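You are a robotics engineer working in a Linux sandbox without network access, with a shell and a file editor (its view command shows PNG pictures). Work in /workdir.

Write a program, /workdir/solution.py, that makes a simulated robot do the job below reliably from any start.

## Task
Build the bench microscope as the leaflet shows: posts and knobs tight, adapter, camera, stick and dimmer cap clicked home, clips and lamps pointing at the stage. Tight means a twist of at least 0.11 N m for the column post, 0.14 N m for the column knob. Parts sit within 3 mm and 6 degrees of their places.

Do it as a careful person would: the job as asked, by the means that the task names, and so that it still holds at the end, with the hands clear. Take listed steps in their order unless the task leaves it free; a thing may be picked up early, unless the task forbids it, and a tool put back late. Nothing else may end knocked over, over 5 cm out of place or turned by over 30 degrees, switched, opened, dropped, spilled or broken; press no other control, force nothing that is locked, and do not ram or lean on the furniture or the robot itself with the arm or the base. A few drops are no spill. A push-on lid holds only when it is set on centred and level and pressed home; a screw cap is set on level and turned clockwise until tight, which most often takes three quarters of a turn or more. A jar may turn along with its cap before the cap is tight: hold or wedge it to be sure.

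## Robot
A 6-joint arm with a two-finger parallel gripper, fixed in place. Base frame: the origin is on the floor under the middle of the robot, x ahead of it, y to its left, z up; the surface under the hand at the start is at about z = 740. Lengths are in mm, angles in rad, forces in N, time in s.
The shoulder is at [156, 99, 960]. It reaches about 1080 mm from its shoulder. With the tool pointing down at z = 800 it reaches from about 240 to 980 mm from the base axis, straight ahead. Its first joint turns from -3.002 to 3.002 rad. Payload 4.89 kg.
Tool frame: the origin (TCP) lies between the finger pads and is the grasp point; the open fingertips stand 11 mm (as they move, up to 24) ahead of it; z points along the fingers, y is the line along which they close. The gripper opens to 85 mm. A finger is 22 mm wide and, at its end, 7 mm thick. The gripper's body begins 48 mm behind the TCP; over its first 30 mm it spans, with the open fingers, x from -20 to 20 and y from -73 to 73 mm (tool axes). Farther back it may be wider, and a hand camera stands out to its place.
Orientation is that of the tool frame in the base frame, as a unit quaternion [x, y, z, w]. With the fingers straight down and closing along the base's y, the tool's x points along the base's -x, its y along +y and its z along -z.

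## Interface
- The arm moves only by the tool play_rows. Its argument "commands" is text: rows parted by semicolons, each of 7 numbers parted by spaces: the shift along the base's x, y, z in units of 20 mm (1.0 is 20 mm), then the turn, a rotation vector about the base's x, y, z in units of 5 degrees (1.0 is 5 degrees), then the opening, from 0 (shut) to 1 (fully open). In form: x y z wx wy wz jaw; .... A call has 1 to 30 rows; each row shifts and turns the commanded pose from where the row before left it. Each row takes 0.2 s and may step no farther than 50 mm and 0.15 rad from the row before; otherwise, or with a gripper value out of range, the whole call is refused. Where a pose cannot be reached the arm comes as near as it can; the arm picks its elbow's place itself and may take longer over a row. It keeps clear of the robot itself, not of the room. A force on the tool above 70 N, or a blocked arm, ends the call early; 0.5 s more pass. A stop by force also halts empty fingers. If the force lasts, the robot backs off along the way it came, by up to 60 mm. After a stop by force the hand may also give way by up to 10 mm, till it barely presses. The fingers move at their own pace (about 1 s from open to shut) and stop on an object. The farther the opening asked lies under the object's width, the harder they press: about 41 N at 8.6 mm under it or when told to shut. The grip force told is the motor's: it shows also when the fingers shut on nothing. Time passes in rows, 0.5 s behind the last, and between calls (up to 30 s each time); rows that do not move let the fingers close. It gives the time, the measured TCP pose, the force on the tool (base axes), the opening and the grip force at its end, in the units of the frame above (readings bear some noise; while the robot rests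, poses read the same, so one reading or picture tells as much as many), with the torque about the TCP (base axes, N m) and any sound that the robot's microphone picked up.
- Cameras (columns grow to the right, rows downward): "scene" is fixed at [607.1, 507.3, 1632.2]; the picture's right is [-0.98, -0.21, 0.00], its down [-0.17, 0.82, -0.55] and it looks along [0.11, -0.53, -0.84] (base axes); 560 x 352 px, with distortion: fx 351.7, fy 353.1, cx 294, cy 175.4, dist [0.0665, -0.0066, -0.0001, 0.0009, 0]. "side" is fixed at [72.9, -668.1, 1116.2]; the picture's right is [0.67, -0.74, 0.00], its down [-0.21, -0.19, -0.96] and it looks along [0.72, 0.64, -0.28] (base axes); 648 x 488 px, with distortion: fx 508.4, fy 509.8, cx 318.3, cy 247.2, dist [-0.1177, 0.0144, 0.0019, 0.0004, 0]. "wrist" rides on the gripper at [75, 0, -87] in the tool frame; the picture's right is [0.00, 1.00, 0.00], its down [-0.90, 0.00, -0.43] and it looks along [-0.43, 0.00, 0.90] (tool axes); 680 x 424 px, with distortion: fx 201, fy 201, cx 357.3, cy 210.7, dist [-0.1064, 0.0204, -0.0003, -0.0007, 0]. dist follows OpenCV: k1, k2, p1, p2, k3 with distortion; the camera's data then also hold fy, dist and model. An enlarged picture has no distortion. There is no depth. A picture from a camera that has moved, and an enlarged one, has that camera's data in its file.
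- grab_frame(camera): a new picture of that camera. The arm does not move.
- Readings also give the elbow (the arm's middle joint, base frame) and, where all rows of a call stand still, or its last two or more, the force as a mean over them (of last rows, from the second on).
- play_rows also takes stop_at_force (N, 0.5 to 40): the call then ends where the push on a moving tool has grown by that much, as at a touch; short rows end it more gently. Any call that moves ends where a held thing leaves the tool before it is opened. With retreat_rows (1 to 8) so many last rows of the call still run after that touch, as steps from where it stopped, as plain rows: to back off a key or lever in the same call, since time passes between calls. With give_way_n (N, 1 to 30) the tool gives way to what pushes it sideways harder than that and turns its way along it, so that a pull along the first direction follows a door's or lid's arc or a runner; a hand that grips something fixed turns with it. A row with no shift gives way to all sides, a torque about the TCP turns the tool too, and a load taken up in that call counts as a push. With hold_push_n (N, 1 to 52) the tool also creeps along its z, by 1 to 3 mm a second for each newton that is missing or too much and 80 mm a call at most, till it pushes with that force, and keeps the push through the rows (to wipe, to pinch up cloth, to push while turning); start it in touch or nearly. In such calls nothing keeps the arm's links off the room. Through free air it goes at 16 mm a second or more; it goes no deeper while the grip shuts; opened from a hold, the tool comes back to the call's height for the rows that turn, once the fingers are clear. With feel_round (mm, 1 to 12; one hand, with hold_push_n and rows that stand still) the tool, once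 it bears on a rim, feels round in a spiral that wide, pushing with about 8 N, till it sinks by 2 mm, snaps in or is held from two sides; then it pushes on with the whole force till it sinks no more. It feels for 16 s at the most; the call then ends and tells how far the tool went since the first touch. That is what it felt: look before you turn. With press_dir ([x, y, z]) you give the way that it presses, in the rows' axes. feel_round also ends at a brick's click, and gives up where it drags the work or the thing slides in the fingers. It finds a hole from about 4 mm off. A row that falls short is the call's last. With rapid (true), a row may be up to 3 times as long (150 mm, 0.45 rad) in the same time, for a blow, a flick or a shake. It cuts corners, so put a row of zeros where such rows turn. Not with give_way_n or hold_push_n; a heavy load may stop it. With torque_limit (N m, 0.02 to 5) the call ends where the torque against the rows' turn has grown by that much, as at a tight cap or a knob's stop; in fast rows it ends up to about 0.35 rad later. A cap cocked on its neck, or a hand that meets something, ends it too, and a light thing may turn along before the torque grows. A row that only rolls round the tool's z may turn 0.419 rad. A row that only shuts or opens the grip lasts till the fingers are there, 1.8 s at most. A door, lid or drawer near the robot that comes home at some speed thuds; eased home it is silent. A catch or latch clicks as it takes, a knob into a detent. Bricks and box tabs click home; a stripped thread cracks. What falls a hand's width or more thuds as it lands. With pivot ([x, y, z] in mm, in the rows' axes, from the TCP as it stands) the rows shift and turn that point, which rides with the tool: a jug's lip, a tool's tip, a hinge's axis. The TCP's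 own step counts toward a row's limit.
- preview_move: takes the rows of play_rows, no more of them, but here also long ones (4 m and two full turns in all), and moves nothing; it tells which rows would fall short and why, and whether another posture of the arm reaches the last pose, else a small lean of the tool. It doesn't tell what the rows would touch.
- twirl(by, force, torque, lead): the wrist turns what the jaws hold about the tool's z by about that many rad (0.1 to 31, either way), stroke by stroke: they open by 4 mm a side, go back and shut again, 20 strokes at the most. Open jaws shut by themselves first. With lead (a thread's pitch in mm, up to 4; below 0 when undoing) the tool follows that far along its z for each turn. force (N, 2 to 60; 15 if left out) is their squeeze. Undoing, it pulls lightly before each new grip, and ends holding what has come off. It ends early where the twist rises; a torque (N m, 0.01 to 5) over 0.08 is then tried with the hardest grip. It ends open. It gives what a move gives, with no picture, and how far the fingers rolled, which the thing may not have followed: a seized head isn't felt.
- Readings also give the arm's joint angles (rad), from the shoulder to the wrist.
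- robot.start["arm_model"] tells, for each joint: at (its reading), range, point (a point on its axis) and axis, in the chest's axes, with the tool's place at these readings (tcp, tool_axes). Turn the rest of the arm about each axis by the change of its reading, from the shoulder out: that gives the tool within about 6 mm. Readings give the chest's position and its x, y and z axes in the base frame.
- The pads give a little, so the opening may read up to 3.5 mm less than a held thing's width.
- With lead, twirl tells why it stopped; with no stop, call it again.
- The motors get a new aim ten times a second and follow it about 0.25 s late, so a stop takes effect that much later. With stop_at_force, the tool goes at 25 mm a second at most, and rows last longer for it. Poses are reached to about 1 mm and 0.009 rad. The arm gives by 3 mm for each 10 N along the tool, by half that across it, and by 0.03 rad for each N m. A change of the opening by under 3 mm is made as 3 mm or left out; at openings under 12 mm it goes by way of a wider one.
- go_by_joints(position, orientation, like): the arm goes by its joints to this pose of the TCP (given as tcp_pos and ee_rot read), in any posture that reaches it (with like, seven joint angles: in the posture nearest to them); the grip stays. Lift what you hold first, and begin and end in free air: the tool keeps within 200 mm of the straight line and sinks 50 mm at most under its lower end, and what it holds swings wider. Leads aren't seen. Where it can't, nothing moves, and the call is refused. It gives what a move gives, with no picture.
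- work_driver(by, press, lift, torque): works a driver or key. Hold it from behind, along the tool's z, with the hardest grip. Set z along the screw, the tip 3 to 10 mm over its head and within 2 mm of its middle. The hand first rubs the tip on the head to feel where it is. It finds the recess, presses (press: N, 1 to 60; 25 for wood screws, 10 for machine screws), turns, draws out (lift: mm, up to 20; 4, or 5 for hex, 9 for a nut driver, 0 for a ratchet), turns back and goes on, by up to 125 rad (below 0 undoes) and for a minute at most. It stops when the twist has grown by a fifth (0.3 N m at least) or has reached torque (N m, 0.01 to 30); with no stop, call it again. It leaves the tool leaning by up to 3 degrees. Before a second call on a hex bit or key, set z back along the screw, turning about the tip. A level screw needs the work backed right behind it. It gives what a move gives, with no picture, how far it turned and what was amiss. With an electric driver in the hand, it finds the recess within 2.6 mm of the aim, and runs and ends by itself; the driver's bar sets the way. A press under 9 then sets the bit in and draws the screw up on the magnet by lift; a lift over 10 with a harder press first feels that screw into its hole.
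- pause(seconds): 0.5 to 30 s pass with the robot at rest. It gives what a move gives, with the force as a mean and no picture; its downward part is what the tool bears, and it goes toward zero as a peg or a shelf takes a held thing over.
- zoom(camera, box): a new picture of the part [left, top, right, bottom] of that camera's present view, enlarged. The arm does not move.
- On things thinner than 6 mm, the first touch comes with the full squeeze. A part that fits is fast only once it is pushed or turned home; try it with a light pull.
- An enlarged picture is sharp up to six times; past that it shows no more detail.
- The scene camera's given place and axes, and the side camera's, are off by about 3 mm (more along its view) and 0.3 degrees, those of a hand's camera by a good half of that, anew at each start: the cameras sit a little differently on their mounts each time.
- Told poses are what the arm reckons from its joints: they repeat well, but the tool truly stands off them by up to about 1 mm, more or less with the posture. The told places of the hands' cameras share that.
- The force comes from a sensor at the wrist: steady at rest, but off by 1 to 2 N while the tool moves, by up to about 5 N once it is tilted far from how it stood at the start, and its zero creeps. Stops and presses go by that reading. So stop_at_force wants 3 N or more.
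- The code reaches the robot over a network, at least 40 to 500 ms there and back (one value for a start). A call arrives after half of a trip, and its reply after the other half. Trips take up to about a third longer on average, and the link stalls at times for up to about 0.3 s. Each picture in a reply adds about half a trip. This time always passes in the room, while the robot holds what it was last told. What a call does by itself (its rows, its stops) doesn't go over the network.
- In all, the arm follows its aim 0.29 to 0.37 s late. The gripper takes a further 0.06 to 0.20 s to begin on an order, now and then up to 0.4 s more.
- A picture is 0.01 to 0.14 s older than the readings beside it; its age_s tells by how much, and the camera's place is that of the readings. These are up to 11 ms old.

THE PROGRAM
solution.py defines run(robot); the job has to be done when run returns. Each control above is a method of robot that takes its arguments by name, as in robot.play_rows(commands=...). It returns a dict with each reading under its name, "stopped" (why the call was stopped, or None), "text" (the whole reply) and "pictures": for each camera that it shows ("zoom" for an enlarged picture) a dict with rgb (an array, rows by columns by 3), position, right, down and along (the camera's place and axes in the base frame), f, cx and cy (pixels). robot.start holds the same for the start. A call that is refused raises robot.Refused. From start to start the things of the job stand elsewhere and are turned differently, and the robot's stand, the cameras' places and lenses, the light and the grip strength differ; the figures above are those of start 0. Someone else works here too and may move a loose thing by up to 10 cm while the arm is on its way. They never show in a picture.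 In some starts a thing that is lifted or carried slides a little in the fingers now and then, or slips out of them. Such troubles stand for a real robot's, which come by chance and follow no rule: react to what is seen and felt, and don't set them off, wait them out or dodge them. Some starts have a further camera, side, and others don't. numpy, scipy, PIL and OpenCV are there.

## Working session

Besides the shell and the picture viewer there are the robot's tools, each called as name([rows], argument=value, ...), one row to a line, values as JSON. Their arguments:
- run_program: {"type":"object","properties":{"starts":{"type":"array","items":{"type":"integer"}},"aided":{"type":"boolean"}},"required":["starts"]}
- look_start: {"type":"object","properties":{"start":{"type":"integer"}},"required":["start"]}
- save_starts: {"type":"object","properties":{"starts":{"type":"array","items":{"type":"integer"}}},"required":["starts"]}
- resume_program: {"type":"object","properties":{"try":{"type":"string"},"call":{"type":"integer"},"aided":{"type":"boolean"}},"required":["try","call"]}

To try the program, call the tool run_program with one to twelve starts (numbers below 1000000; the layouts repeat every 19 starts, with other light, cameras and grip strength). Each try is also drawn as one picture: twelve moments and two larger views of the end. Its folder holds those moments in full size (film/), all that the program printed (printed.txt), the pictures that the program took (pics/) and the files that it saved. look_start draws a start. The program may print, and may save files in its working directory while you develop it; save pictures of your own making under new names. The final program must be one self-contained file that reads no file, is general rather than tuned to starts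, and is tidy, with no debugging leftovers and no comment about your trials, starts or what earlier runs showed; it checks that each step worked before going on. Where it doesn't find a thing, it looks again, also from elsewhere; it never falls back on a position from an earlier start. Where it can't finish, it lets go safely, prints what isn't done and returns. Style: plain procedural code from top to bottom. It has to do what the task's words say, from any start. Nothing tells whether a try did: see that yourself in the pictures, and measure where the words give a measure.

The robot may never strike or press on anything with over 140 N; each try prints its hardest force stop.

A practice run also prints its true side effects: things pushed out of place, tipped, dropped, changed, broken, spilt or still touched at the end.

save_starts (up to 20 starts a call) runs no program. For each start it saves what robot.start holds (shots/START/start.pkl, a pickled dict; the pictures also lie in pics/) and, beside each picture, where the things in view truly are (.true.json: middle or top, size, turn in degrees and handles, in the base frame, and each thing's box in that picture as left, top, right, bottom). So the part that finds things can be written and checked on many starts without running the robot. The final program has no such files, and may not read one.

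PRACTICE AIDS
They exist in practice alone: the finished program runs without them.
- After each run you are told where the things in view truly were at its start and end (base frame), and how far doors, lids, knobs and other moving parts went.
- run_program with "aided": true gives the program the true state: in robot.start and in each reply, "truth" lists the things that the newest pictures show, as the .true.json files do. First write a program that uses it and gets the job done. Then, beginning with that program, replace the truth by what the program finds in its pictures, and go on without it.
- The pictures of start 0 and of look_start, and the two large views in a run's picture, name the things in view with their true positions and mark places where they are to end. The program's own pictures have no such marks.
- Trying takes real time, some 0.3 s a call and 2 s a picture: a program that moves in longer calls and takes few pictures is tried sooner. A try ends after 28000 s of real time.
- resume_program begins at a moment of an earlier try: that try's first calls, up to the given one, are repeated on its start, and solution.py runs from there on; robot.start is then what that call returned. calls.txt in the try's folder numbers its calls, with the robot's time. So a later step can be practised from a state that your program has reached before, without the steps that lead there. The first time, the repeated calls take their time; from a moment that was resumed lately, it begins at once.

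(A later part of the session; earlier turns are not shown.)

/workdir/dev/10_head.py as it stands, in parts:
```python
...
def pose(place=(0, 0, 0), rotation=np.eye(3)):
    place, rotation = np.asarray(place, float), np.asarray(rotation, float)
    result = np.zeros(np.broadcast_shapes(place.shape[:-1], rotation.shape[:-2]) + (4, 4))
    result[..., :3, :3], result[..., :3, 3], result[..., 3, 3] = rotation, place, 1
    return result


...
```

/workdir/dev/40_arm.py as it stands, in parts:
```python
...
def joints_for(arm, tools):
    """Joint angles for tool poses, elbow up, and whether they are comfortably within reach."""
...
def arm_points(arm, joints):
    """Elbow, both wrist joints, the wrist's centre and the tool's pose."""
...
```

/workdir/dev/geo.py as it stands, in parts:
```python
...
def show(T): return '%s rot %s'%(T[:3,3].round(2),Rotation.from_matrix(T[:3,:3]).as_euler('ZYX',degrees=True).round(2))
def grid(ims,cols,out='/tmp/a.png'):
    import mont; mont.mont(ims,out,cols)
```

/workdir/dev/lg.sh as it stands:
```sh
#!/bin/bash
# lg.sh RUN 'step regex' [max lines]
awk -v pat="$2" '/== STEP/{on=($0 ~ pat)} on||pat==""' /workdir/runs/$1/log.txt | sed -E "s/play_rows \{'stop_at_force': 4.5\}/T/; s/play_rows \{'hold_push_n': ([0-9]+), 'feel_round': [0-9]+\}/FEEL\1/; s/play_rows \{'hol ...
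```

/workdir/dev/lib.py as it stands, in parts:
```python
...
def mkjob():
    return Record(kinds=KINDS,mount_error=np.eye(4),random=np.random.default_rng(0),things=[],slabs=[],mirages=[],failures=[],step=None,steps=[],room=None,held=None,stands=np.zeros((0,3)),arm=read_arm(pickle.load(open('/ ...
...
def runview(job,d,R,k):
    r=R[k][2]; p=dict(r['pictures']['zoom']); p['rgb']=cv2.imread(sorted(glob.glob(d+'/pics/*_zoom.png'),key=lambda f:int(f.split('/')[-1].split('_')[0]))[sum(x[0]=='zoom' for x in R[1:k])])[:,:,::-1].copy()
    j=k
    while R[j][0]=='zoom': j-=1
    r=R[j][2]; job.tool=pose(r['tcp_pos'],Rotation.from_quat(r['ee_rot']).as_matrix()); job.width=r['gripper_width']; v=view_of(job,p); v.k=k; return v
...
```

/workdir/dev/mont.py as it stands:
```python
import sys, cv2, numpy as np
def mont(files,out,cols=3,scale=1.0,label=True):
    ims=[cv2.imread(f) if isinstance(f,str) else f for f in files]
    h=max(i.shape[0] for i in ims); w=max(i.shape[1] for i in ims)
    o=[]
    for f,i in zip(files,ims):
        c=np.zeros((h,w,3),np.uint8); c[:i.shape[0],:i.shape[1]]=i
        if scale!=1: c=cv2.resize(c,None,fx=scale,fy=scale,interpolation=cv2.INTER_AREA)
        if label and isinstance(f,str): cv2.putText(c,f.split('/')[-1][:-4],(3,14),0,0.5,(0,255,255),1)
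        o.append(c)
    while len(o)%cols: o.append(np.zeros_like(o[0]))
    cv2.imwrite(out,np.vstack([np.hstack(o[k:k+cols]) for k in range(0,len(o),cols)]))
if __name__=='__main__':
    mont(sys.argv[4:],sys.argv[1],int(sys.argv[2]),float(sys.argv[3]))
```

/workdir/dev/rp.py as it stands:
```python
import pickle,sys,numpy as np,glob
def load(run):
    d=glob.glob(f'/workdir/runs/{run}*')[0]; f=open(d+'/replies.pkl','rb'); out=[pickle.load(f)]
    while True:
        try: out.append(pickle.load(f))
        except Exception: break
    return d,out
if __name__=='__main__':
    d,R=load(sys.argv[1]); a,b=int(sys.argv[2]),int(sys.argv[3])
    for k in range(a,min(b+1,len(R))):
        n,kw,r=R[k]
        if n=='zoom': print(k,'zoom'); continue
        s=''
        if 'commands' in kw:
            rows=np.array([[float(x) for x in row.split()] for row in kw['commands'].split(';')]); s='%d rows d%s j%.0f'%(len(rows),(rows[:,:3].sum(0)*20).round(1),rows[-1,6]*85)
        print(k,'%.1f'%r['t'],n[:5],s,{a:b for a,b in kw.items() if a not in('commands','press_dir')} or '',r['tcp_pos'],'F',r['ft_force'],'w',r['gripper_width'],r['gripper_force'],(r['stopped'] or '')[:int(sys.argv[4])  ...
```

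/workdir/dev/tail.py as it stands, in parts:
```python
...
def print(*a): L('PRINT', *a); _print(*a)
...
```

```bash
cd /workdir/runs; /workdir/dev/lg.sh 013_start1 'lamp|arm|knob|light|lens|adapter' 135 150 | grep -v "grip ok"
```

```text
c374 p126 == STEP side lamp cpu 44
c380 p129 inspect True 0.68 (25.2 -233.4 -17.5 t1 y87) moved 0.5 
c380 p129 plan 0.7s cost 3.2 w16 lean 30 open 26/26 tilt 31/30 at [-2.8 0. 72.6] to (29.9 -74.0 -11.0 t0 y123)
c388 p130 picked w 16.0 last look q0.81 s1.00 [-0.1 -0.2 -0.1] err [-0. 0. 0.2]
c396 p133 sighted e0.82 s0.37 [ 0.3 -0.1 -0. ]
c401 p133 sink left -0.6 off [0.4 0.1] F [1.8 0.6 0.4]
c409 p135 inspect True 0.73 (30.5 -73.5 -11.1 t1 y123) moved 0.7 misfit 0.8 -0.1 1.3 -0.2
c409 p135 == STEP side lamp cpu 45
c415 p138 inspect True 0.69 (61.1 -269.5 -17.4 t1 y100) moved 0.3 
c415 p138 plan 0.4s cost 3.1 w16 lean 15 open 26/26 tilt 16/15 at [ 0.8 0. 73.1] to (30.1 74.0 -11.0 t0 y-123)
c423 p139 picked w 16.0 last look q0.72 s1.00 [ 0.1 -0.4 -0.1] err [0.3 0. 0.5]
c432 p142 sighted e0.93 s0.35 [0.2 0.1 0. ]
c435 p142 T [30. 73.3 72.3] F [0.3, -0.2, -1.4] w 16.0
c436 p142 FEEL12 [32.9 78.3 59.6] F [-5.8, -2.2, 5.2] w 15.6 [[2.9, 4.8, -2.4]]
c436 p142 sink left -3.1 off [3. 4.7] F [-5.8 -2.2 5.2]
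c452 p148 inspect True 0.77 (30.6 74.5 -11.8 t1 y-124) moved 4.8 misfit 0.8 -0.8 1.1 -0.7
c452 p148 == STEP lens arm cpu 46
c458 p151 inspect True 0.69 (137.1 164.9 -18.1 t0 y-0) moved 0.1 
c458 p151 plan 0.1s cost 2.3 w32 lean 0 open 42/42 tilt 0/0 at [-48.2 0. 32.1] to (68.0 -0.1 74.0 t0 y-0)
c466 p152 picked w 32.0 last look q0.79 s1.00 [0. 0.2 0. ] err [0.1 0. 0.4]
c476 p155 sighted e0.95 s0.10 [0.1 0.2 0. ]
c481 p155 sink left 0.1 off [0.3 0.6] F [-0.2 0.1 -1.7]
c481 p155 fasten True
c488 p157 inspect True 0.70 (68.9 0.7 74.9 t5 y0) moved 3.3 misfit 1.2 0.9 5.1 0.1
c488 p157 plan 0.0s cost 2.0 w32 lean 0 open 42/42 tilt 5/5 at [-48.2 0. 22.1] to (68.9 0.7 74.0 t5 y0)
c496 p158 picked w 32.0 last look q0.76 s0.87 [ 0.3 -0. 0.2] err [0.1 0. 0.1]
c497 p158 T [19.4 0.5 92.9] F [-0.2, -0.7, 0.1] w 32.0
c497 p158 sink left 1.2 off [ 0.4 -0.2] F [-0.2 -0.7 0.1]
c497 p158 fasten True
c504 p160 inspect True 0.76 (68.9 0.6 75.1 t5 y0) moved 0.9 misfit 1.1 1.1 5.4 0.1
c504 p160 == STEP column knob cpu 47
c510 p163 inspect True 0.69 (-17.4 331.3 -17.3 t0 y14) moved 0.4 
c510 p163 plan 0.5s cost 2.5 w28 lean 0 open 38/38 tilt 0/0 at [ 0. 0. 36.1] to (68.0 -30.1 94.0 t0 y-30)
c518 p164 picked w 28.1 last look q0.81 s1.00 [-0.2 0.1 0.1] err [-0.3 0. 0.6]
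c527 p167 sighted e0.42 s0.37 [-0.5 0.7 -0. ]
c530 p167 T [ 67.8 -29.5 143. ] F [0.2, -0.7, 0.0] w 28.1
c531 p167 FEEL12 [ 68.8 -29.7 134.9] F [0.3, -0.3, -0.2] w 28.1 sank[[1.1, -0.3, -7.8]]
c532 p167 T [ 68.8 -29.7 134.9] F [0.3, -0.5, -0.9] w 28.1
c532 p167 sink left 4.0 off [ 1. -0.1] F [ 0.3 -0.5 -0.9]
c533 p167 twirl {'by': 30, 'torque': 0.2, 'lead': 1} [ 68.3 -29.9 134. ] F [0.4, 0.0, -0.8] w 41.3 [18.5]
c534 p167 twirl {'by': 30, 'torque': 0.2, 'lead': 1} [ 68.1 -30.4 134.8] F [0.3, -0.2, -0.6] w 41.3 the twist at the wrist rose to the torque asked fo
c534 p167 fasten True
c540 p169 inspect True 0.68 (68.6 -30.1 94.3 t3 y-30) moved 0.3 misfit 0.6 0.3 2.7 0.0
c540 p169 == STEP column knob cpu 48
c546 p172 inspect True 0.57 (-18.3 241.5 -18.7 t2 y-4) moved 0.9 
c546 p172 plan 2.2s cost 4.3 w28 lean 0 open 38/38 tilt 2/0 at [ 0. 0. 39.9] to (68.0 29.9 94.0 t0 y0)
c554 p173 picked w 28.1 last look q0.66 s1.00 [0.3 0.1 0. ] err [-0.6 0. -0.2]
c563 p176 sighted e0.61 s0.55 [0.6 0.2 0. ]
c568 p176 T [ 68.8 30.4 136.8] F [0.1, -0.7, -0.5] w 27.7
c568 p176 sink left 3.5 off [0.5 0.4] F [ 0.1 -0.7 -0.5]
c569 p176 twirl {'by': 30, 'torque': 0.2, 'lead': 1} [ 68.6 30.4 134.7] F [-0.2, -0.2, -0.4] w 41.3 the twist at the wrist rose to the torque asked fo
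c569 p176 fasten True
c575 p178 inspect True 0.64 (68.7 30.7 95.2 t1 y-4) moved 1.3 misfit 1.0 1.2 1.1 0.0
c575 p178 == STEP ring light cpu 51
c581 p181 inspect True 0.75 (63.7 -157.7 -17.5 t0 y63) moved 0.7 
c581 p181 plan 1.4s cost 3.3 w58 lean 0 open 68/68 tilt 0/0 at [ 0. 0. 41.8] to (-18.0 -0.1 74.0 t0 y-30)
c589 p182 picked w 58.1 last look q0.82 s1.00 [-0.1 -0.2 -0. ] err [-0.2 0. -0.2]
c598 p185 sighted e0.54 s0.41 [ 0.5 0.3 -0. ]
c603 p185 sink left -0.7 off [-0.2 0.2] F [-0.4 -0.5 -1. ]
c603 p185 fasten True
c610 p187 inspect True 0.81 (-17.6 0.9 73.0 t1 y-28) moved 1.1 misfit 1.1 -1.0 0.7 0.0
c610 p187 == STEP zoom lens cpu 53
c616 p190 inspect True 0.51 (-55.6 -145.7 -19.1 t0 y10) moved 0.5 
c616 p190 plan 0.1s cost 1.9 w42 lean 0 open 52/52 tilt 0/0 at [ 0. 0. 72.7] to (-18.0 -0.1 61.0 t0 y30)
c624 p191 picked w 42.1 last look q0.59 s1.00 [ 0.2 -0.4 -0. ] err [-0.4 0. -0.4]
c633 p194 sighted e0.83 s0.87 [-0.1 0.9 -0. ]
c638 p194 sink left -0.4 off [0.3 0.1] F [-0.3 -0.2 -2.9]
c638 p194 fasten True
c645 p196 inspect True 0.56 (-18.8 0.5 59.1 t0 y28) moved 2.0 misfit 1.0 -1.9 0.5 0.0
c645 p196 plan 0.2s cost 2.2 w42 lean 0 open 52/52 tilt 0/0 at [ 0. 0. 77.7] to (-18.8 0.5 61.0 t0 y-0)
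c653 p197 picked w 42.1 last look q0.64 s0.66 [-0.2 0.1 -0. ] err [0.3 0. 0.5]
c653 p197 sink left -1.9 off [-0.2 -0.5] F [-0.4 -0.4 -0.8]
c653 p197 fasten True
c660 p199 inspect True 0.58 (-19.9 -1.3 60.1 t2 y-7) moved 1.1 misfit 2.2 -0.9 1.7 0.0
c660 p199 == STEP adapter cpu 54
c666 p202 inspect True 0.55 (-28.6 -280.8 -17.3 t0 y8) moved 0.5 
c666 p202 plan 0.9s cost 3.7 w34 lean 0 open 44/44 tilt 0/0 at [ 0. 0. 28.6] to (-18.0 -0.1 138.0 t0 y30)
c674 p203 picked w 33.9 last look q0.74 s1.00 [-0. -0.3 -0. ] err [0.2 0. 0.9]
c683 p206 sighted e0.74 s0.48 [-0.1 0.3 -0. ]
c687 p206 T [-17.2 -0.5 172.2] F [-0.1, -0.6, 0.5] w 33.9
c688 p206 FEEL12 [-12.8 0.3 171.1] F [-2.9, -0.4, 5.9] w 33.5 [[4.7, 0.7, -0.9]]
c689 p206 T [-13. 0.3 171.2] F [-0.2, -0.6, 0.4] w 33.5
c690 p206 FEEL12 [ -5.9 2.2 168.1] F [0.2, -2.2, 6.6] w 33.5 [[7.0, 1.9, -2.7]]
c691 p206 T [ -5.8 2.2 168.4] F [0.5, -1.0, 0.8] w 33.5
c691 p206 sink left 0.9 off [12.2 2.1] F [ 0.5 -1. 0.8]
c692 p206 PUSH24 [ -4.8 1.8 166.3] F [0.8, -3.2, 21.5] w 33.5
c693 p206 PUSH36 [-2.500e+00 1.000e-01 1.572e+02] F [4.6, -5.8, 31.9] w 33.5
c694 p206 PUSH50 [-2.500e+00 1.000e-01 1.564e+02] F [1.7, -3.7, 49.1] w 33.5
c695 p206 PUSH1 [ -4.3 2. 160.9] F [4.0, -3.8, 2.9] w 33.5
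c695 p206 fasten False
c704 p209 inspect False 0.55 (-5.3 1.8 138.9 t1 y32) moved 0.0 misfit 12.9 0.9 1.4 0.0
c754 p234 STOCK cpu 8 cap:0.78 plate:0.89 post:0.72 post:0.67 tube:0.89 tube:0.87 lamp:0.73 lamp:0.77 arm:0.76 knob:0.68 knob:0.64 light:0.81 lens:0.5
c804 p259 STOCK cpu 9 cap:0.78 plate:0.89 post:0.72 post:0.67 tube:0.89 tube:0.87 lamp:0.73 lamp:0.77 arm:0.76 knob:0.68 knob:0.64 light:0.81 lens:0.5
c854 p284 STOCK cpu 5 cap:0.78 plate:0.89 post:0.72 post:0.67 tube:0.89 tube:0.87 lamp:0.73 lamp:0.77 arm:0.76 knob:0.68 knob:0.64 light:0.81 lens:0.5
c855 p284 PRINT Not done: stage clip, stage clip, adapter, camera, monitor, stick
c855 p284 END cpu 80
```

```bash
cd /workdir/dev; export OMP_NUM_THREADS=1 OPENBLAS_NUM_THREADS=1
cat > pv.py <<'E'
# pv.py RUN p1 p2 ... : montage of the program's pictures (1-based picture counter of the log)
import sys,glob,cv2,mont,numpy as np
d=glob.glob('/workdir/runs/'+sys.argv[1])[0]; F=sorted(glob.glob(d+'/pics/*_zoom.png'),key=lambda f:int(f.split('/')[-1].split('_')[0]))
ks=[k for a in sys.argv[2:] for k in (range(int(a.split('-')[0]),int(a.split('-')[-1])+1))]
ims=[]
for k in ks:
    im=(255*(cv2.imread(F[k-1])/255.)**0.7).astype(np.uint8); cv2.putText(im,str(k),(5,30),0,1,(0,255,255),2); ims.append(im)
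n=len(ims); c=2 if n<=4 else 3 if n<=9 else 4
mont.mont(ims,'/tmp/a.png',c,min(1,1400/680/c))
E
python pv.py 013_start1 156 187 196 198 199 200 202 204-209
```

```text
(no output)
```

View /tmp/a.png

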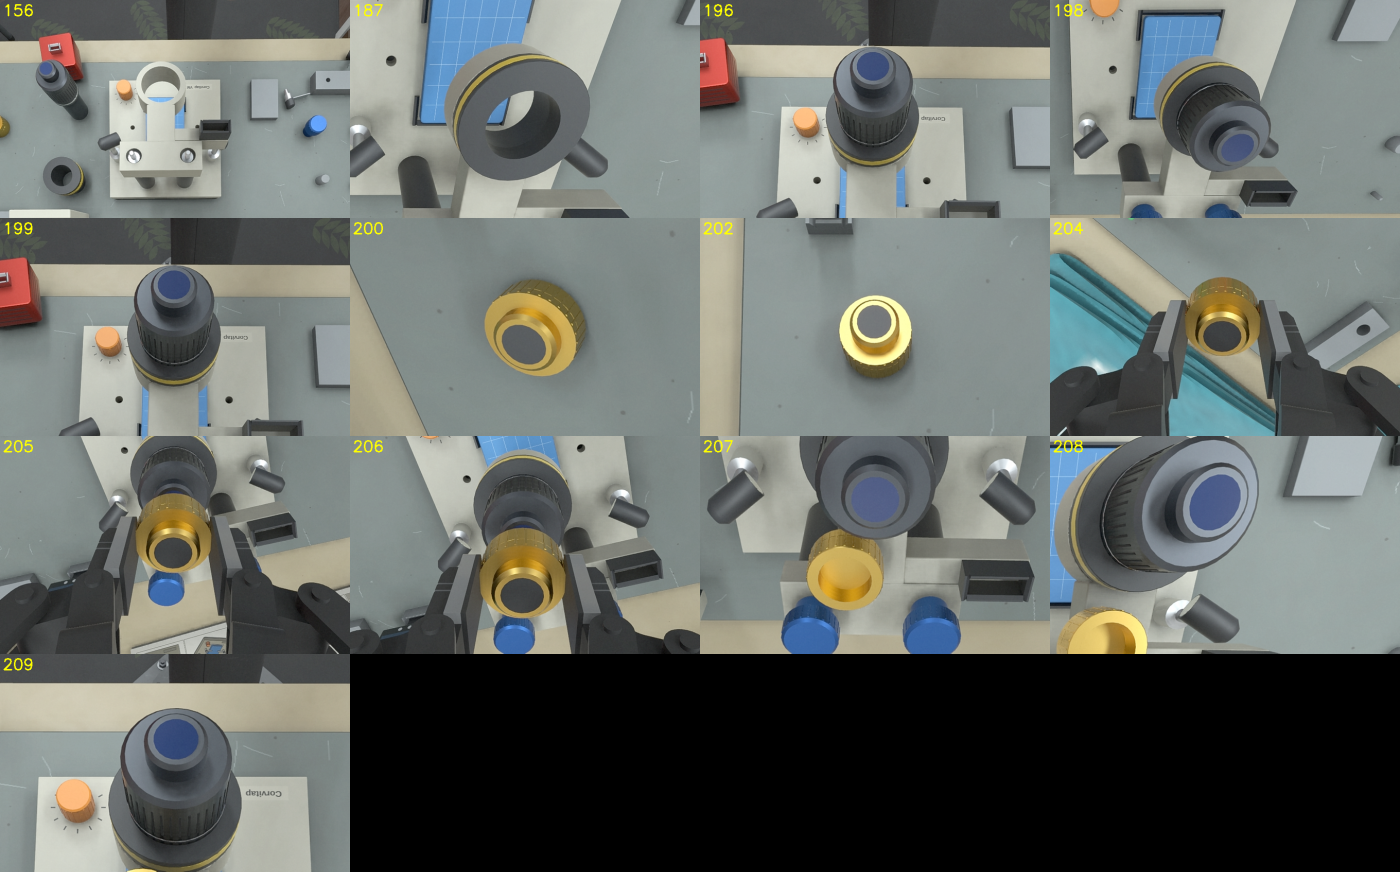

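View /workdir/runs/013_start1/film.png

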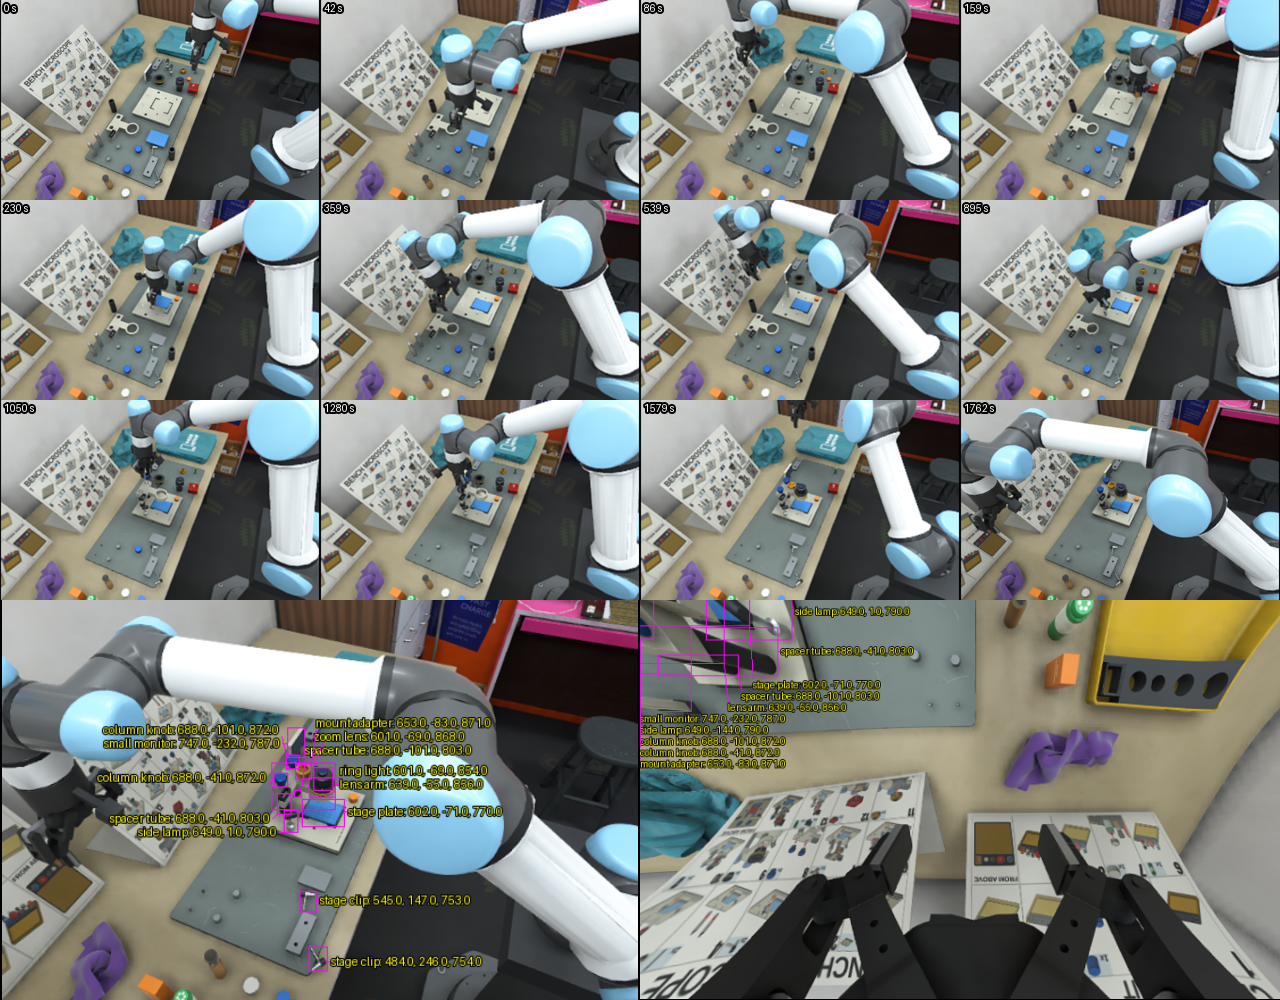

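```bash
cd /workdir/runs; L=/workdir/dev/lg.sh; $L 013_start4 'cap' 24 150| grep -v "grip ok"; $L 013_start4 'clip' 52 170| grep -v "grip ok" | grep -v PRINT; $L 013_start4 'lamp' 42 150 | tail -24
```

```text
c60 p30 == STEP dimmer cap cpu 30
c66 p33 inspect True 0.61 (-35.5 -260.6 -17.2 t2 y10) moved 0.8 
c66 p33 plan 0.6s cost 3.3 w22 lean 0 open 32/32 tilt 2/0 at [ 0. 0. 29.5] to (-71.4 -62.0 0.0 t0 y-45)
c74 p34 picked w 21.5 last look q0.64 s1.00 [-0.2 -0.2 0. ] err [ 0. 0. -0.6]
c82 p37 sighted e0.79 s0.49 [ 0.3 -0.1 0. ]
c87 p37 T [-71.5 -61.8 31.4] F [0.1, -0.3, 0.6] w 21.5
c87 p37 sink left 2.7 off [-0.3 0.3] F [ 0.1 -0.3 0.6]
c88 p37 PUSH24 [-71.9 -61.3 30. ] F [-5.0, 1.8, 23.5] w 21.5 ['snap']
c89 p37 PUSH1 [-71.8 -61.3 30. ] F [-0.7, -0.5, 2.5] w 21.5
c89 p37 fasten True
c96 p39 inspect True 0.76 (-71.1 -62.3 2.5 t2 y-39) moved 2.5 misfit 0.5 2.5 1.8 0.0
c96 p39 plan 0.5s cost 3.6 w22 lean 0 open 32/32 tilt 2/2 at [ 0. 0. 29.5] to (-71.1 -62.3 0.0 t2 y0)
c104 p40 picked w 21.5 last look q0.75 s1.00 [-0.1 0.5 0. ] err [-0.2 0. -0.5]
c105 p40 T [-72. -61.2 31.6] F [0.0, -0.4, 0.5] w 21.5
c105 p40 sink left 2.6 off [-0.2 0.3] F [ 0. -0.4 0.5]
c106 p40 PUSH24 [-71.9 -61.2 31.5] F [-5.1, 1.9, 23.6] w 21.5
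c107 p40 PUSH36 [-71.8 -61.3 31.5] F [-7.8, 3.0, 36.3] w 21.5
c108 p40 PUSH50 [-71.6 -61.4 31.4] F [-10.8, 4.7, 51.3] w 21.5
c109 p40 PUSH1 [-71.5 -61.5 31.4] F [-0.6, -0.2, 2.9] w 21.5
c109 p40 fasten False
c116 p42 inspect True 0.74 (-71.8 -62.0 1.3 t2 y-1) moved 1.3 misfit 0.3 1.3 2.3 0.0
c116 p42 plan 0.5s cost 3.7 w22 lean 0 open 32/32 tilt 2/2 at [ 0. 0. 29.5] to (-71.8 -62.0 0.0 t2 y-0)
c247 p64 == STEP stage clip cpu 36
c253 p67 inspect True 0.70 (-60.5 311.0 -10.9 t90 y127) moved 1.2 
c253 p67 plan 0.1s None
c253 p67 plan 0.2s cost 10.6 w10 lean 270 open 20/20 tilt 4/4 at [ 0. 21.5 5.7] to (-27.3 -241.7 -11.5 t90 y-86)
c261 p68 picked w 9.9 last look q0.74 s1.00 [-0.3 0.2 -0. ] err [ 0.3 0. -0. ]
c270 p70 T [ -33.3 -244.3 10.3] F [-0.3, 0.4, 1.0] w 9.9
c279 p73 inspect True 0.68 (-27.4 -242.3 -11.1 t91 y-86) moved 0.1 
c279 p73 plan 0.3s cost 13.6 w13 lean 330 open 23/23 tilt 61/30 at [-4.7 17.7 41.1] to (-18.0 -52.0 -10.0 t0 y-150)
c293 p77 inspect True 0.68 (-27.5 -242.3 -10.9 t91 y-86) moved 0.2 
c293 p77 plan 0.3s cost 15.9 w13 lean 330 open 23/23 tilt 61/30 at [-4.7 17.7 41.1] to (-18.0 -52.0 -10.0 t0 y-150)
c307 p81 inspect True 0.68 (-27.4 -242.3 -10.7 t91 y-86) moved 0.2 
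c307 p81 plan 0.3s cost 18.3 w13 lean 330 open 23/23 tilt 61/30 at [-4.7 17.7 41.1] to (-18.0 -52.0 -10.0 t0 y-150)
c321 p85 inspect True 0.68 (-27.5 -242.3 -10.8 t91 y-86) moved 0.2 
c321 p85 plan 0.3s cost 20.9 w13 lean 330 open 23/23 tilt 61/30 at [-4.7 17.7 41.1] to (-18.0 -52.0 -10.0 t0 y-150)
c335 p89 inspect True 0.68 (-27.5 -242.5 -11.0 t91 y-86) moved 0.3 
c335 p89 plan 0.3s cost 23.6 w13 lean 330 open 23/23 tilt 61/30 at [-4.7 17.7 41.1] to (-18.0 -52.0 -10.0 t0 y-150)
c349 p93 inspect True 0.67 (-27.5 -242.3 -10.9 t91 y-86) moved 0.2 
c349 p93 plan 0.3s cost 26.0 w13 lean 330 open 23/23 tilt 61/30 at [-4.7 17.7 41.1] to (-18.0 -52.0 -10.0 t0 y-150)
c356 p94 == STEP stage clip cpu 40
c363 p97 inspect True 0.69 (-27.5 -242.2 -10.9 t91 y-86) moved 0.1 
c363 p97 plan 0.2s cost 11.3 w13 lean 330 open 23/23 tilt 61/30 at [-4.7 17.7 41.1] to (-18.0 52.0 -10.0 t0 y-90)
c377 p101 inspect True 0.68 (-27.5 -242.2 -10.8 t91 y-86) moved 0.1 
c377 p101 plan 0.2s cost 13.8 w13 lean 330 open 23/23 tilt 61/30 at [-4.7 17.7 41.1] to (-18.0 52.0 -10.0 t0 y-90)
c391 p105 inspect True 0.69 (-27.5 -242.1 -11.2 t90 y-86) moved 0.4 
c391 p105 plan 0.2s cost 16.5 w13 lean 330 open 23/23 tilt 61/30 at [-4.7 17.7 41.1] to (-18.0 52.0 -10.0 t0 y-90)
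c405 p109 inspect True 0.68 (-27.5 -242.2 -10.9 t91 y-86) moved 0.3 
c405 p109 plan 0.2s cost 18.9 w13 lean 330 open 23/23 tilt 61/30 at [-4.7 17.7 41.1] to (-18.0 52.0 -10.0 t0 y-90)
c420 p113 inspect True 0.69 (-27.5 -242.2 -11.0 t90 y-86) moved 0.1 
c420 p113 plan 0.2s cost 21.3 w13 lean 330 open 23/23 tilt 61/30 at [-4.7 17.7 41.1] to (-18.0 52.0 -10.0 t0 y-90)
c435 p117 inspect True 0.68 (-27.4 -242.2 -11.1 t90 y-86) moved 0.2 
c435 p117 plan 0.2s cost 23.9 w13 lean 330 open 23/23 tilt 61/30 at [-4.7 17.7 41.1] to (-18.0 52.0 -10.0 t0 y-90)
c449 p121 inspect True 0.70 (-27.5 -242.3 -10.7 t91 y-86) moved 0.2 
c449 p121 plan 0.2s cost 26.6 w13 lean 330 open 23/23 tilt 62/30 at [-4.7 17.7 41.1] to (-18.0 52.0 -10.0 t0 y-90)
c726 p203 grip ok w 15.9 0.78 0.78 0.32 0.26 0.30 [ 0.1 -0. -0. ] [ 0.1 -0. -0. ]
c728 p203 T [ 28.8 -73.4 132.6] F [0.4, 0.0, 0.9] w 15.9
c729 p204 grip ok w 15.9 0.76 0.27 0.27 0.22 0.23 [ 0.2 -0.1 0. ] [ 0.1 0.1 -0. ]
c732 p205 grip ok w 15.9 0.78 0.78 0.75 0.26 0.25 [ 0.1 0. -0. ] [ 0. 0. -0.]
c734 p205 T [ 30.1 -72.7 133. ] F [0.2, 0.7, 0.8] w 15.9
c735 p206 grip ok w 15.9 0.74 0.32 0.27 0.26 0.30 [-0. 0. -0.] [ 0. -0. -0.]
c738 p207 grip ok w 15.9 0.78 0.79 0.25 0.25 0.27 [ 0.1 -0. 0. ] [-0. 0. -0.]
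c740 p207 T [ 29.3 -72.6 132.4] F [0.3, 0.5, 0.8] w 15.9
c741 p208 grip ok w 15.9 0.75 0.27 0.29 0.28 0.29 [ 0. 0. -0.1] [0. 0. 0.]
c741 p208 PRINT side lamp: the side lamp cannot be brought to its place; trying again
c743 p209 grip ok w 15.9 0.79 0.79 0.22 0.26 0.27 [-0.1 0.1 -0.1] [-0. 0.1 0. ]
c748 p209 T [ -9.9 238.3 55.5] F [0.3, 0.1, 0.6] w 15.9
c758 p212 inspect True 0.65 (-9.3 236.4 -17.5 t1 y123) moved 1.1 
c758 p212 plan 0.5s cost 3.1 w16 lean 15 open 26/26 tilt 16/15 at [ 0.8 0. 73.1] to (29.9 -74.0 -11.0 t0 y123)
c766 p213 picked w 15.9 last look q0.77 s1.00 [ 0.1 -0.3 -0. ] err [-0.2 0. 0.6]
c769 p214 grip ok w 15.9 0.67 0.32 0.26 0.41 0.41 [-0.2 0. -0. ] [-0. -0.5 -0. ]
c771 p214 T [ 30. -73.7 132.7] F [0.3, 0.5, 0.8] w 15.9
c772 p215 grip ok w 15.9 0.71 0.45 0.42 0.44 0.39 [ 0. -0. 0.] [-0. -0. 0.]
c775 p216 grip ok w 15.9 0.67 0.31 0.28 0.43 0.27 [-0.1 0. 0.1] [-0. 0.3 0. ]
c777 p216 T [ 29. -72.8 132.8] F [-0.1, -0.1, 1.2] w 15.9
c778 p217 grip ok w 15.9 0.68 0.43 0.45 0.40 0.45 [-0.1 -0. -0.1] [-0. -0.3 0. ]
c781 p218 grip ok w 15.9 0.67 0.49 0.36 0.26 0.34 [-0.1 -0. 0.1] [-0. 0.4 0. ]
c783 p218 T [ 29.3 -73.3 132.5] F [0.0, 0.4, 1.4] w 15.9
c784 p219 grip ok w 15.9 0.78 0.38 0.35 0.42 0.39 [-0. -0. 0.2] [0. 0.3 0. ]
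```

```bash
cd /workdir/dev; python rp.py 013_start4 280 288 120; python rp.py 013_start4 727 729 20; /workdir/dev/lg.sh 013_start4 'lamp' 8 150;  /workdir/dev/lg.sh 013_start4 'lamp' 300 150 | grep -v "grip ok\| T \|PRINT" | tail -22 | head -12; python pv.py 013_start4 78 203 204 212
```

```text
280 526.6 play_ 1 rows d[ 0.   0.  12.8] j85  [649.1, -423.2, 906.7] F [0.0, -0.4, -0.5] w 85.3 0.0 
281 533.5 play_ 30 rows d[-98.7 159.1 -17.7] j85  [550.4, -264.3, 888.9] F [-0.3, -0.3, 0.8] w 85.3 0.1 
282 zoom
283 535.7 play_ 1 rows d[0. 0. 0.] j23  [550.4, -264.3, 888.9] F [0.2, 0.0, 0.5] w 23.5 0.0 
284 540.5 play_ 20 rows d[ -0.1  -0.4 -89.9] j23 {'stop_at_force': 4.5} [550.2, -264.4, 800.5] F [-0.7, 0.0, 0.9] w 23.5 0.0 
285 541.8 play_ 3 rows d[ 0.1 -0.2 -9.5] j23 {'stop_at_force': 4.5} [550.2, -264.4, 800.7] F [-0.6, 0.2, 0.8] w 23.5 0.1 
286 544.4 play_ 9 rows d[ 0.   0.  87.8] j23  [550.2, -264.5, 888.1] F [-0.4, 0.6, 0.6] w 23.5 0.0 
287 545.5 play_ 1 rows d[ 0.   0.  20.8] j23  [550.2, -264.5, 909.5] F [-0.2, -0.1, 0.3] w 23.5 0.2 
288 551.9 play_ 28 rows d[  5.8 -15.8 -16.9] j85  [556.2, -280.1, 892.2] F [-0.1, -0.9, 1.0] w 85.3 0.1 
727 1591.2 play_ 4 rows d[-0.7  0.1 -0. ] j0  [649.7, -96.2, 940.8] F [0.2, 0.1, -0.1] w 15.9 41.5 
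728 1594.3 play_ 17 rows d[ -0.6   0.5 -75.5] j0 {'stop_at_force': 4.5} [648.5, -96.2, 898.8] F [0.4, 0.0, 0.9] w 15.9 41.8 stopped in row 12: t
729 zoom
c617 p161 == STEP side lamp cpu 49
c623 p164 inspect True 0.70 (181.3 -182.4 -25.9 t1 y-68) moved 0.6 
c623 p164 plan 1.3s cost 3.7 w16 lean 15 open 26/26 tilt 16/15 at [ 0.5 0. 74.3] to (29.9 -74.0 -11.0 t0 y123)
c631 p165 picked w 15.9 last look q0.78 s1.00 [-0.4 0.3 -0. ] err [0.7 0. 0.6]
c634 p166 grip ok w 15.9 0.63 0.23 0.22 0.26 0.29 [-0.1 0. 0.1] [0. 0.6 0. ]
c638 p167 grip ok w 15.9 0.76 0.46 0.42 0.41 0.45 [-0.4 0. 0. ] [0. 0.4 0. ]
c639 p168 sighted e0.63 s0.34 [1.3 0.2 0. ]
c642 p168 T [ 30.7 -72.7 73.3] F [0.6, -0.6, 0.2] w 15.9
c815 p226 picked w 15.9 last look q0.72 s1.00 [ 0. -0.3 -0. ] err [-0.2 0. -0. ]
c856 p238 inspect True 0.71 (-9.3 237.7 -17.8 t1 y123) moved 0.6 
c856 p238 plan 0.5s cost 3.1 w16 lean 15 open 26/26 tilt 16/15 at [ 0.8 0. 73.1] to (29.9 -74.0 -11.0 t0 y123)
c864 p239 picked w 15.9 last look q0.79 s1.00 [-0. -0.1 -0. ] err [-0.3 0. -0.6]
c905 p251 inspect True 0.65 (-10.8 236.4 -17.4 t1 y122) moved 0.5 
c905 p251 plan 0.4s cost 3.1 w16 lean 15 open 26/26 tilt 16/15 at [ 0.8 0. 73.1] to (29.9 -74.0 -11.0 t0 y123)
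c913 p252 picked w 15.9 last look q0.75 s1.00 [ 0.3 -0.5 -0. ] err [-0.8 0. -1.3]
c954 p264 inspect True 0.65 (-10.0 237.3 -17.5 t1 y123) moved 0.6 
c954 p264 plan 0.5s cost 3.1 w16 lean 15 open 26/26 tilt 16/15 at [ 0.8 0. 73.1] to (29.9 -74.0 -11.0 t0 y123)
c962 p265 picked w 15.9 last look q0.80 s1.00 [ 0. -0.3 -0. ] err [-0.3 0. -0.3]
c997 p274 == STEP side lamp cpu 71
c1003 p277 inspect True 0.66 (-10.5 238.0 -17.5 t1 y123) moved 1.1 
```

View /tmp/a.png

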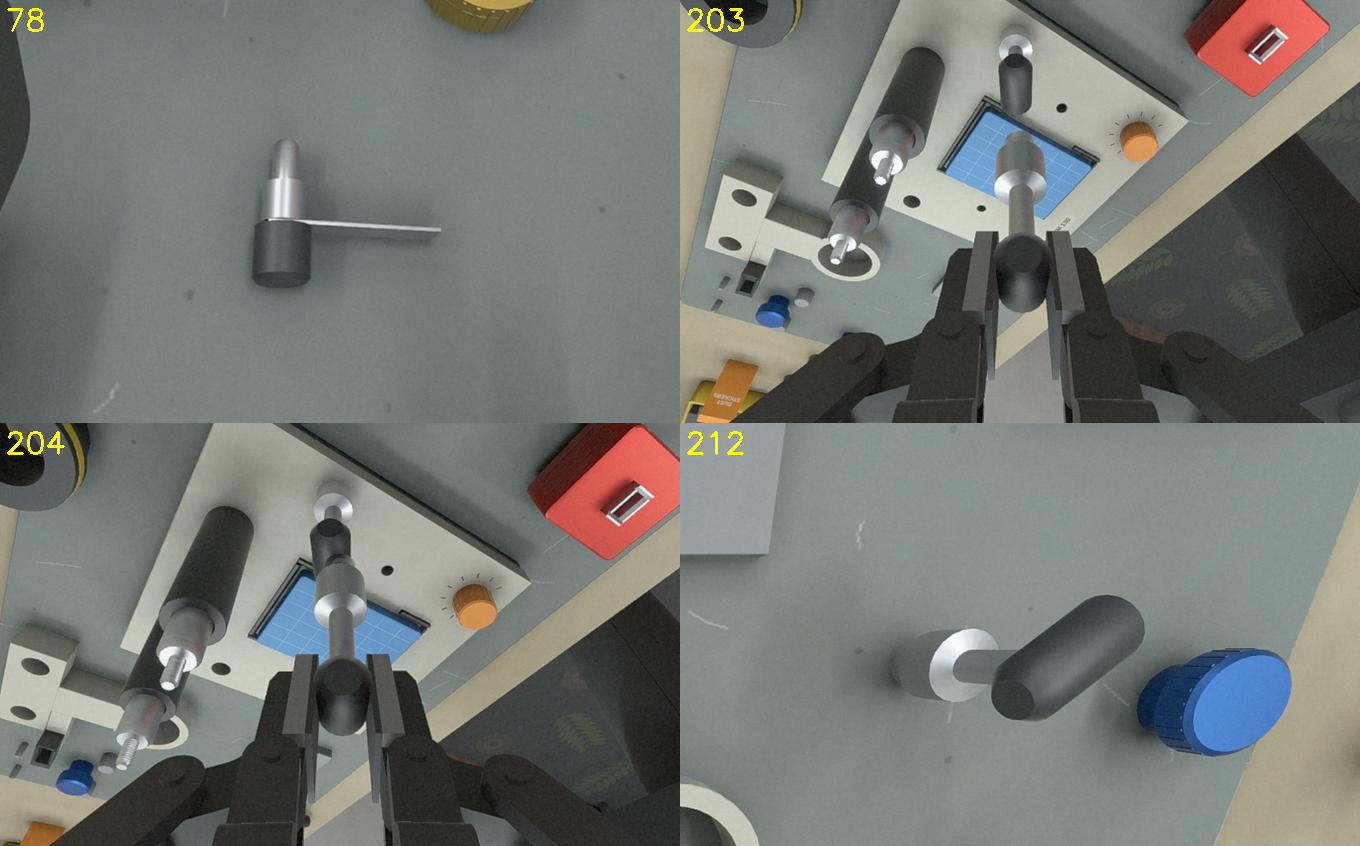

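```bash
cd /workdir/dev; /workdir/dev/lg.sh 013_start4 'lamp' 19 190 | tail -11;  /workdir/dev/lg.sh 013_start12 'plate' 50 150 | grep -v "grip ok" | head -24
```

```text
c643 p168 FEEL12 [ 37. -69.9 59. ] F [-6.6, 2.9, 9.4] w 15.7 [[5.9, 3.5, -3.9]]
c643 p168 sink left -5.0 off [6.3 3.2] F [-6.6 2.9 9.4]
c653 p171 inspect False 0.70 (36.7 -70.4 -16.0 t1 y124) moved 0.0 misfit 7.6 -5.0 0.7 0.7
c703 p196 STOCK cpu 11 plate:0.85 post:0.68 post:0.70 tube:0.81 tube:0.82 lamp:0.65 arm:0.73 camera:0.58 monitor:0.62 light:0.69 lens:0.65 adapter:0.67 cap:0.75 knob:0.69 knob:0.69 stick:0.6
c709 p199 inspect True 0.68 (164.1 -325.5 -17.6 t1 y-48) moved 0.2 
c709 p199 plan 0.4s cost 3.2 w16 lean 345 open 26/26 tilt 16/15 at [ 0.8 0. 73.1] to (29.9 -74.0 -11.0 t0 y123)
c717 p200 picked w 15.9 last look q0.73 s1.00 [ 0.2 -0.1 -0. ] err [ 0.1 0. -0.1]
c720 p201 grip ok w 15.9 0.71 0.73 0.72 0.22 0.29 [-0.1 -0.1 -0. ] [ 0.2 -0.1 -0.1]
c722 p201 T [ 30.1 -73. 133.1] F [0.2, 0.3, 1.3] w 15.9
c723 p202 grip ok w 15.9 0.77 0.24 0.23 0.28 0.32 [0.1 0. 0. ] [ 0.1 -0.2 -0. ]
c726 p203 grip ok w 15.9 0.78 0.78 0.32 0.26 0.30 [ 0.1 -0. -0. ] [ 0.1 -0. -0. ]
c230 p59 == STEP stage plate cpu 36
c236 p62 inspect True 0.78 (-69.3 164.9 -10.7 t0 y-178) moved 0.6 
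c236 p62 plan 0.2s cost 2.7 w60 lean 0 open 70/70 tilt 0/0 at [ 0. 0. 21.9] to (18.0 -0.0 0.0 t0 y180)
c244 p63 picked w 60.1 last look q0.79 s1.00 [ 0.6 0.1 -0. ] err [0.7 0. 0.2]
c252 p66 sighted e0.39 s0.43 [ 0.6 -0.2 0. ]
c256 p66 T [19.1 0.1 24.6] F [0.1, 0.0, 1.7] w 60.1
c257 p66 FEEL12 [16.8 -6.3 24.5] F [3.9, 2.1, 7.7] w 60.1 [[-2.5, -6.5, -0.1]]
c258 p66 T [15.7 -6.6 24.3] F [0.1, 0.2, 1.5] w 60.1
c258 p66 sink left 2.2 off [-3.5 -6.5] F [0.1 0.2 1.5]
c259 p66 PUSH24 [16. -6.8 23.9] F [-2.9, 3.4, 25.5] w 60.1
c260 p66 PUSH36 [16.3 -7. 23.8] F [-3.6, 2.9, 35.1] w 60.1
c261 p66 PUSH50 [16.7 -7. 20.9] F [-7.4, 3.6, 49.6] w 60.1
c262 p66 PUSH1 [14.7 -6.3 21.5] F [0.4, 0.2, 0.8] w 60.1
c262 p66 fasten True
c271 p69 inspect True 0.74 (13.3 -5.9 10.3 t177 y-179) moved 2.9 misfit 7.4 2.3 3.1 0.7
c271 p69 plan 0.3s cost 3.0 w60 lean 180 open 70/70 tilt 3/0 at [ 0. 0. -13.9] to (18.0 -0.0 8.0 t180 y180)
c279 p70 picked w 60.1 last look q0.88 s0.97 [ 0.2 -0.2 -0. ] err [-0.3 0. 0.2]
c281 p70 play_rows {} [ 12.6 -5.7 127. ] F [0.3, 0.7, -0.5] w 39.1 the held thing left the tool; the commande ['thud']
c281 p70 PRINT stage plate: the held thing left the tool; the commanded pose is now the measured one; trying again
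c333 p95 STOCK cpu 12 plate:0.78 arm:0.66 camera:0.57 monitor:0.64 light:0.63 lens:0.63 tube:0.74 tube:0.49 adapter:0.64 cap:0.77 knob:0.62 knob:0.61 
c339 p98 inspect True 0.77 (13.7 -6.6 10.0 t177 y1) moved 0.5 misfit 7.7 2.0 3.3 0.8
c339 p98 plan 0.3s cost 3.1 w60 lean 180 open 70/70 tilt 3/0 at [ -0. 0. -13.9] to (18.0 -0.0 8.0 t180 y-0)
c347 p99 picked w 60.1 last look q0.87 s0.85 [ 0.1 -0.1 -0. ] err [-0.1 0. -0.3]
c355 p102 sighted e0.37 s0.42 [ 0.5 -0.3 0. ]
```

```bash
cd /workdir/dev; export OMP_NUM_THREADS=1 OPENBLAS_NUM_THREADS=1; cat > /tmp/b.py <<'E'
import sys; sys.path.insert(0,'/workdir/dev')
from lib import *
d,R=rp.load('013_start4'); job=mkjob()
for k in (284,285): print(R[k][2]['text'][:700]); 
r=R[285][2]; T=pose(r['tcp_pos'],Rotation.from_quat(r['ee_rot']).as_matrix()); print(T.round(2)); j=joints_for(job.arm,T); print(j); print([p.round() for p in arm_points(job.arm,j[0])[:4]])
for k in range(285,460):
    if R[k][0]=='play_rows' and 'stop_at_force' in R[k][1]: print(k,R[k][2]['tcp_pos'],np.round(R[k][2]['ee_rot'],2),end='; ')
print(R[643][2]['text'][:900])
E
python /tmp/b.py | cut -c1-1500
```

```text
t: 540.5
tcp_pos: [550.2, -264.4, 800.5]
ee_rot: [0.858, 0.077, 0.504, 0.064]
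ft_force: [-0.7, 0.0, 0.9]
wrist_torque: [0.01, 0.05, 0.04]
gripper_width: 23.5
gripper_force: 0.0
joint angles: [-1.107, 0.845, 0.0, 2.396, 3.958, 0.696, 2.203]
elbow: [208.9, -280.8, 1241.9]
joints allow a turn about the tool's z of: [0.698, -5.236]
chest position: [-0.1, 0.1, 960.0]
chest axes: [[1.0, 0.0, 0.0], [0.0, 1.0, 0.0], [0.0, 0.0, 1.0]]
t: 541.8
tcp_pos: [550.2, -264.4, 800.7]
ee_rot: [0.858, 0.077, 0.504, 0.064]
ft_force: [-0.6, 0.2, 0.8]
wrist_torque: [-0.01, 0.06, 0.03]
gripper_width: 23.5
gripper_force: 0.1
joint angles: [-1.107, 0.845, 0.0, 2.396, 3.958, 0.696, 2.203]
elbow: [208.9, -280.8, 1241.9]
out of reach, approached as far as the arm can: row 1 (row 1: the arm would meet the robot's body; short by 3.0 mm and 0.0 rad)
joints allow a turn about the tool's z of: [0.698, -5.236]
chest position: [-0.1, 0.1, 960.0]
chest axes: [[1.0, 0.0, 0.0], [0.0, 1.0, 0.0], [0.0, 0.0, 1.0]]
[[ 4.800e-01  7.000e-02  8.700e-01  5.502e+02]
 [ 2.000e-01 -9.800e-01 -3.000e-02 -2.644e+02]
 [ 8.500e-01  1.900e-01 -4.800e-01  8.007e+02]
 [ 0.000e+00  0.000e+00  0.000e+00  1.000e+00]]
(array([-1.10612058,  0.84445714,  2.3971018 ,  3.95722099,  0.69605141,
        2.20264431]), np.True_)
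[array([ 202., -284., 1242.]), array([ 185., -249.,  852.]), array([ 305., -189.,  852.]), array([ 339., -257.,  918.])]
285 [550.2, -264.4, 800.7] [0.86 0.08 0.5  0.06]; 298 [549.6, -266.0, 800.6] [0.86 0.08 0.5  0.07]; 299 [549.7, -266.1, 799.5] [0.86 0.08 0.5  0.07]; 312 [551.1, -265.3, 799.8] [0.86 0.08 0.5  0.06]; 313 [551.1, -265.2, 799.2] [0.86 0.08 0.5  0.06]; 326 [550.0, -264.4, 800.9] [0.86 0.08 0.51 0.07]; 327 [550.0, -264.3, 801.0] [0.86 0.08 0.51 0.07]; 340 [550.9, -264.5, 801.4] [0.86 0.08 0.5  0.07]; 341 [550.9, -264.5, 801.6] [0.86 0.08 0.5  0.07]; 354 [550.8, -264.5, 800.5] [0.86 0.08 0.51 0.06]; 355 [550.7, -264.4, 800.6] [0.86 0.08 0.51 0.06]; 368 [549.4, -265.0, 801.9] [0.86 0.08 0.5  0.07]; 369 [549.4, -265.0, 802.0] [0.86 0.08 0.5  0.07]; 382 [550.6, -263.8, 800.3] [0.86 0.08 0.5  0.06]; 383 [550.6, -263.9, 800.4] [0.86 0.08 0.5  0.06]; 396 [550.7, -264.6, 799.6] [0.86 0.08 0.5  0.06]; 397 [550.7, -264.6, 799.7] [0.86 0.08 0.5  0.06]; 410 [550.8, -264.1, 798.5] [0.86 0.08 0.5  0.06]; 411 [550.7, -264.0, 798.5] [0.86 0.08 0.5  0.06]; 412 [550.7, -264.0, 798.5] [0.86 0.08 0.5  0.06]; 425 [550.3, -265.0, 798.9] [0.86 0.08 0.5  0.06]; 426 [550.3, -264.9, 799.0] [0.86 0.08 0.5  0.06]; 427 [550.3, -264.9, 799.0] [0.86 0.08 0.5  0.06]; 440 [551.3, -264.5, 799.3] [0.86 0.08 0.5  0.07]; 441 [551.2, -264.4, 799.4] [0.86 0.08 0.5  0.07]; 454 [550.9, -264.7, 804.2] [0.85 0.08 0.51 0.06]; 455 [550.9, -264.7, 804.3] [0.85 0.08 0.51 0.06]; t: 1452.4
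tcp_pos: [656.7, -92.7, 825.2]
ee_rot: [0.469, 0.874, 0.056, -0.113]
ft_force: [-6.6, 2.9, 9.4]
mean force: [-0.55, 0.23, 7.42]
wrist_torque: [0.16, 0.3, -0.05]
gripper_width: 15.7
gripper_force: 42.2
joint angles: [-0.429, 0.56, 0.0, 1.665, 2.004, 1.445, 0.541]
elbow: [268.0, -88.0, 1320.0]
joints allow a turn about the tool's z of: [2.443, -3.491]
the tool went since the first touch: [5.9, 3.5, -3.9]
chest position: [-0.4, 0.2, 960.0]
chest axes: [[1.0, 0.0, 0.0004], [0.0, 1.0, -0.0001], [-0.0004, 0.0001, 1.0]]
```

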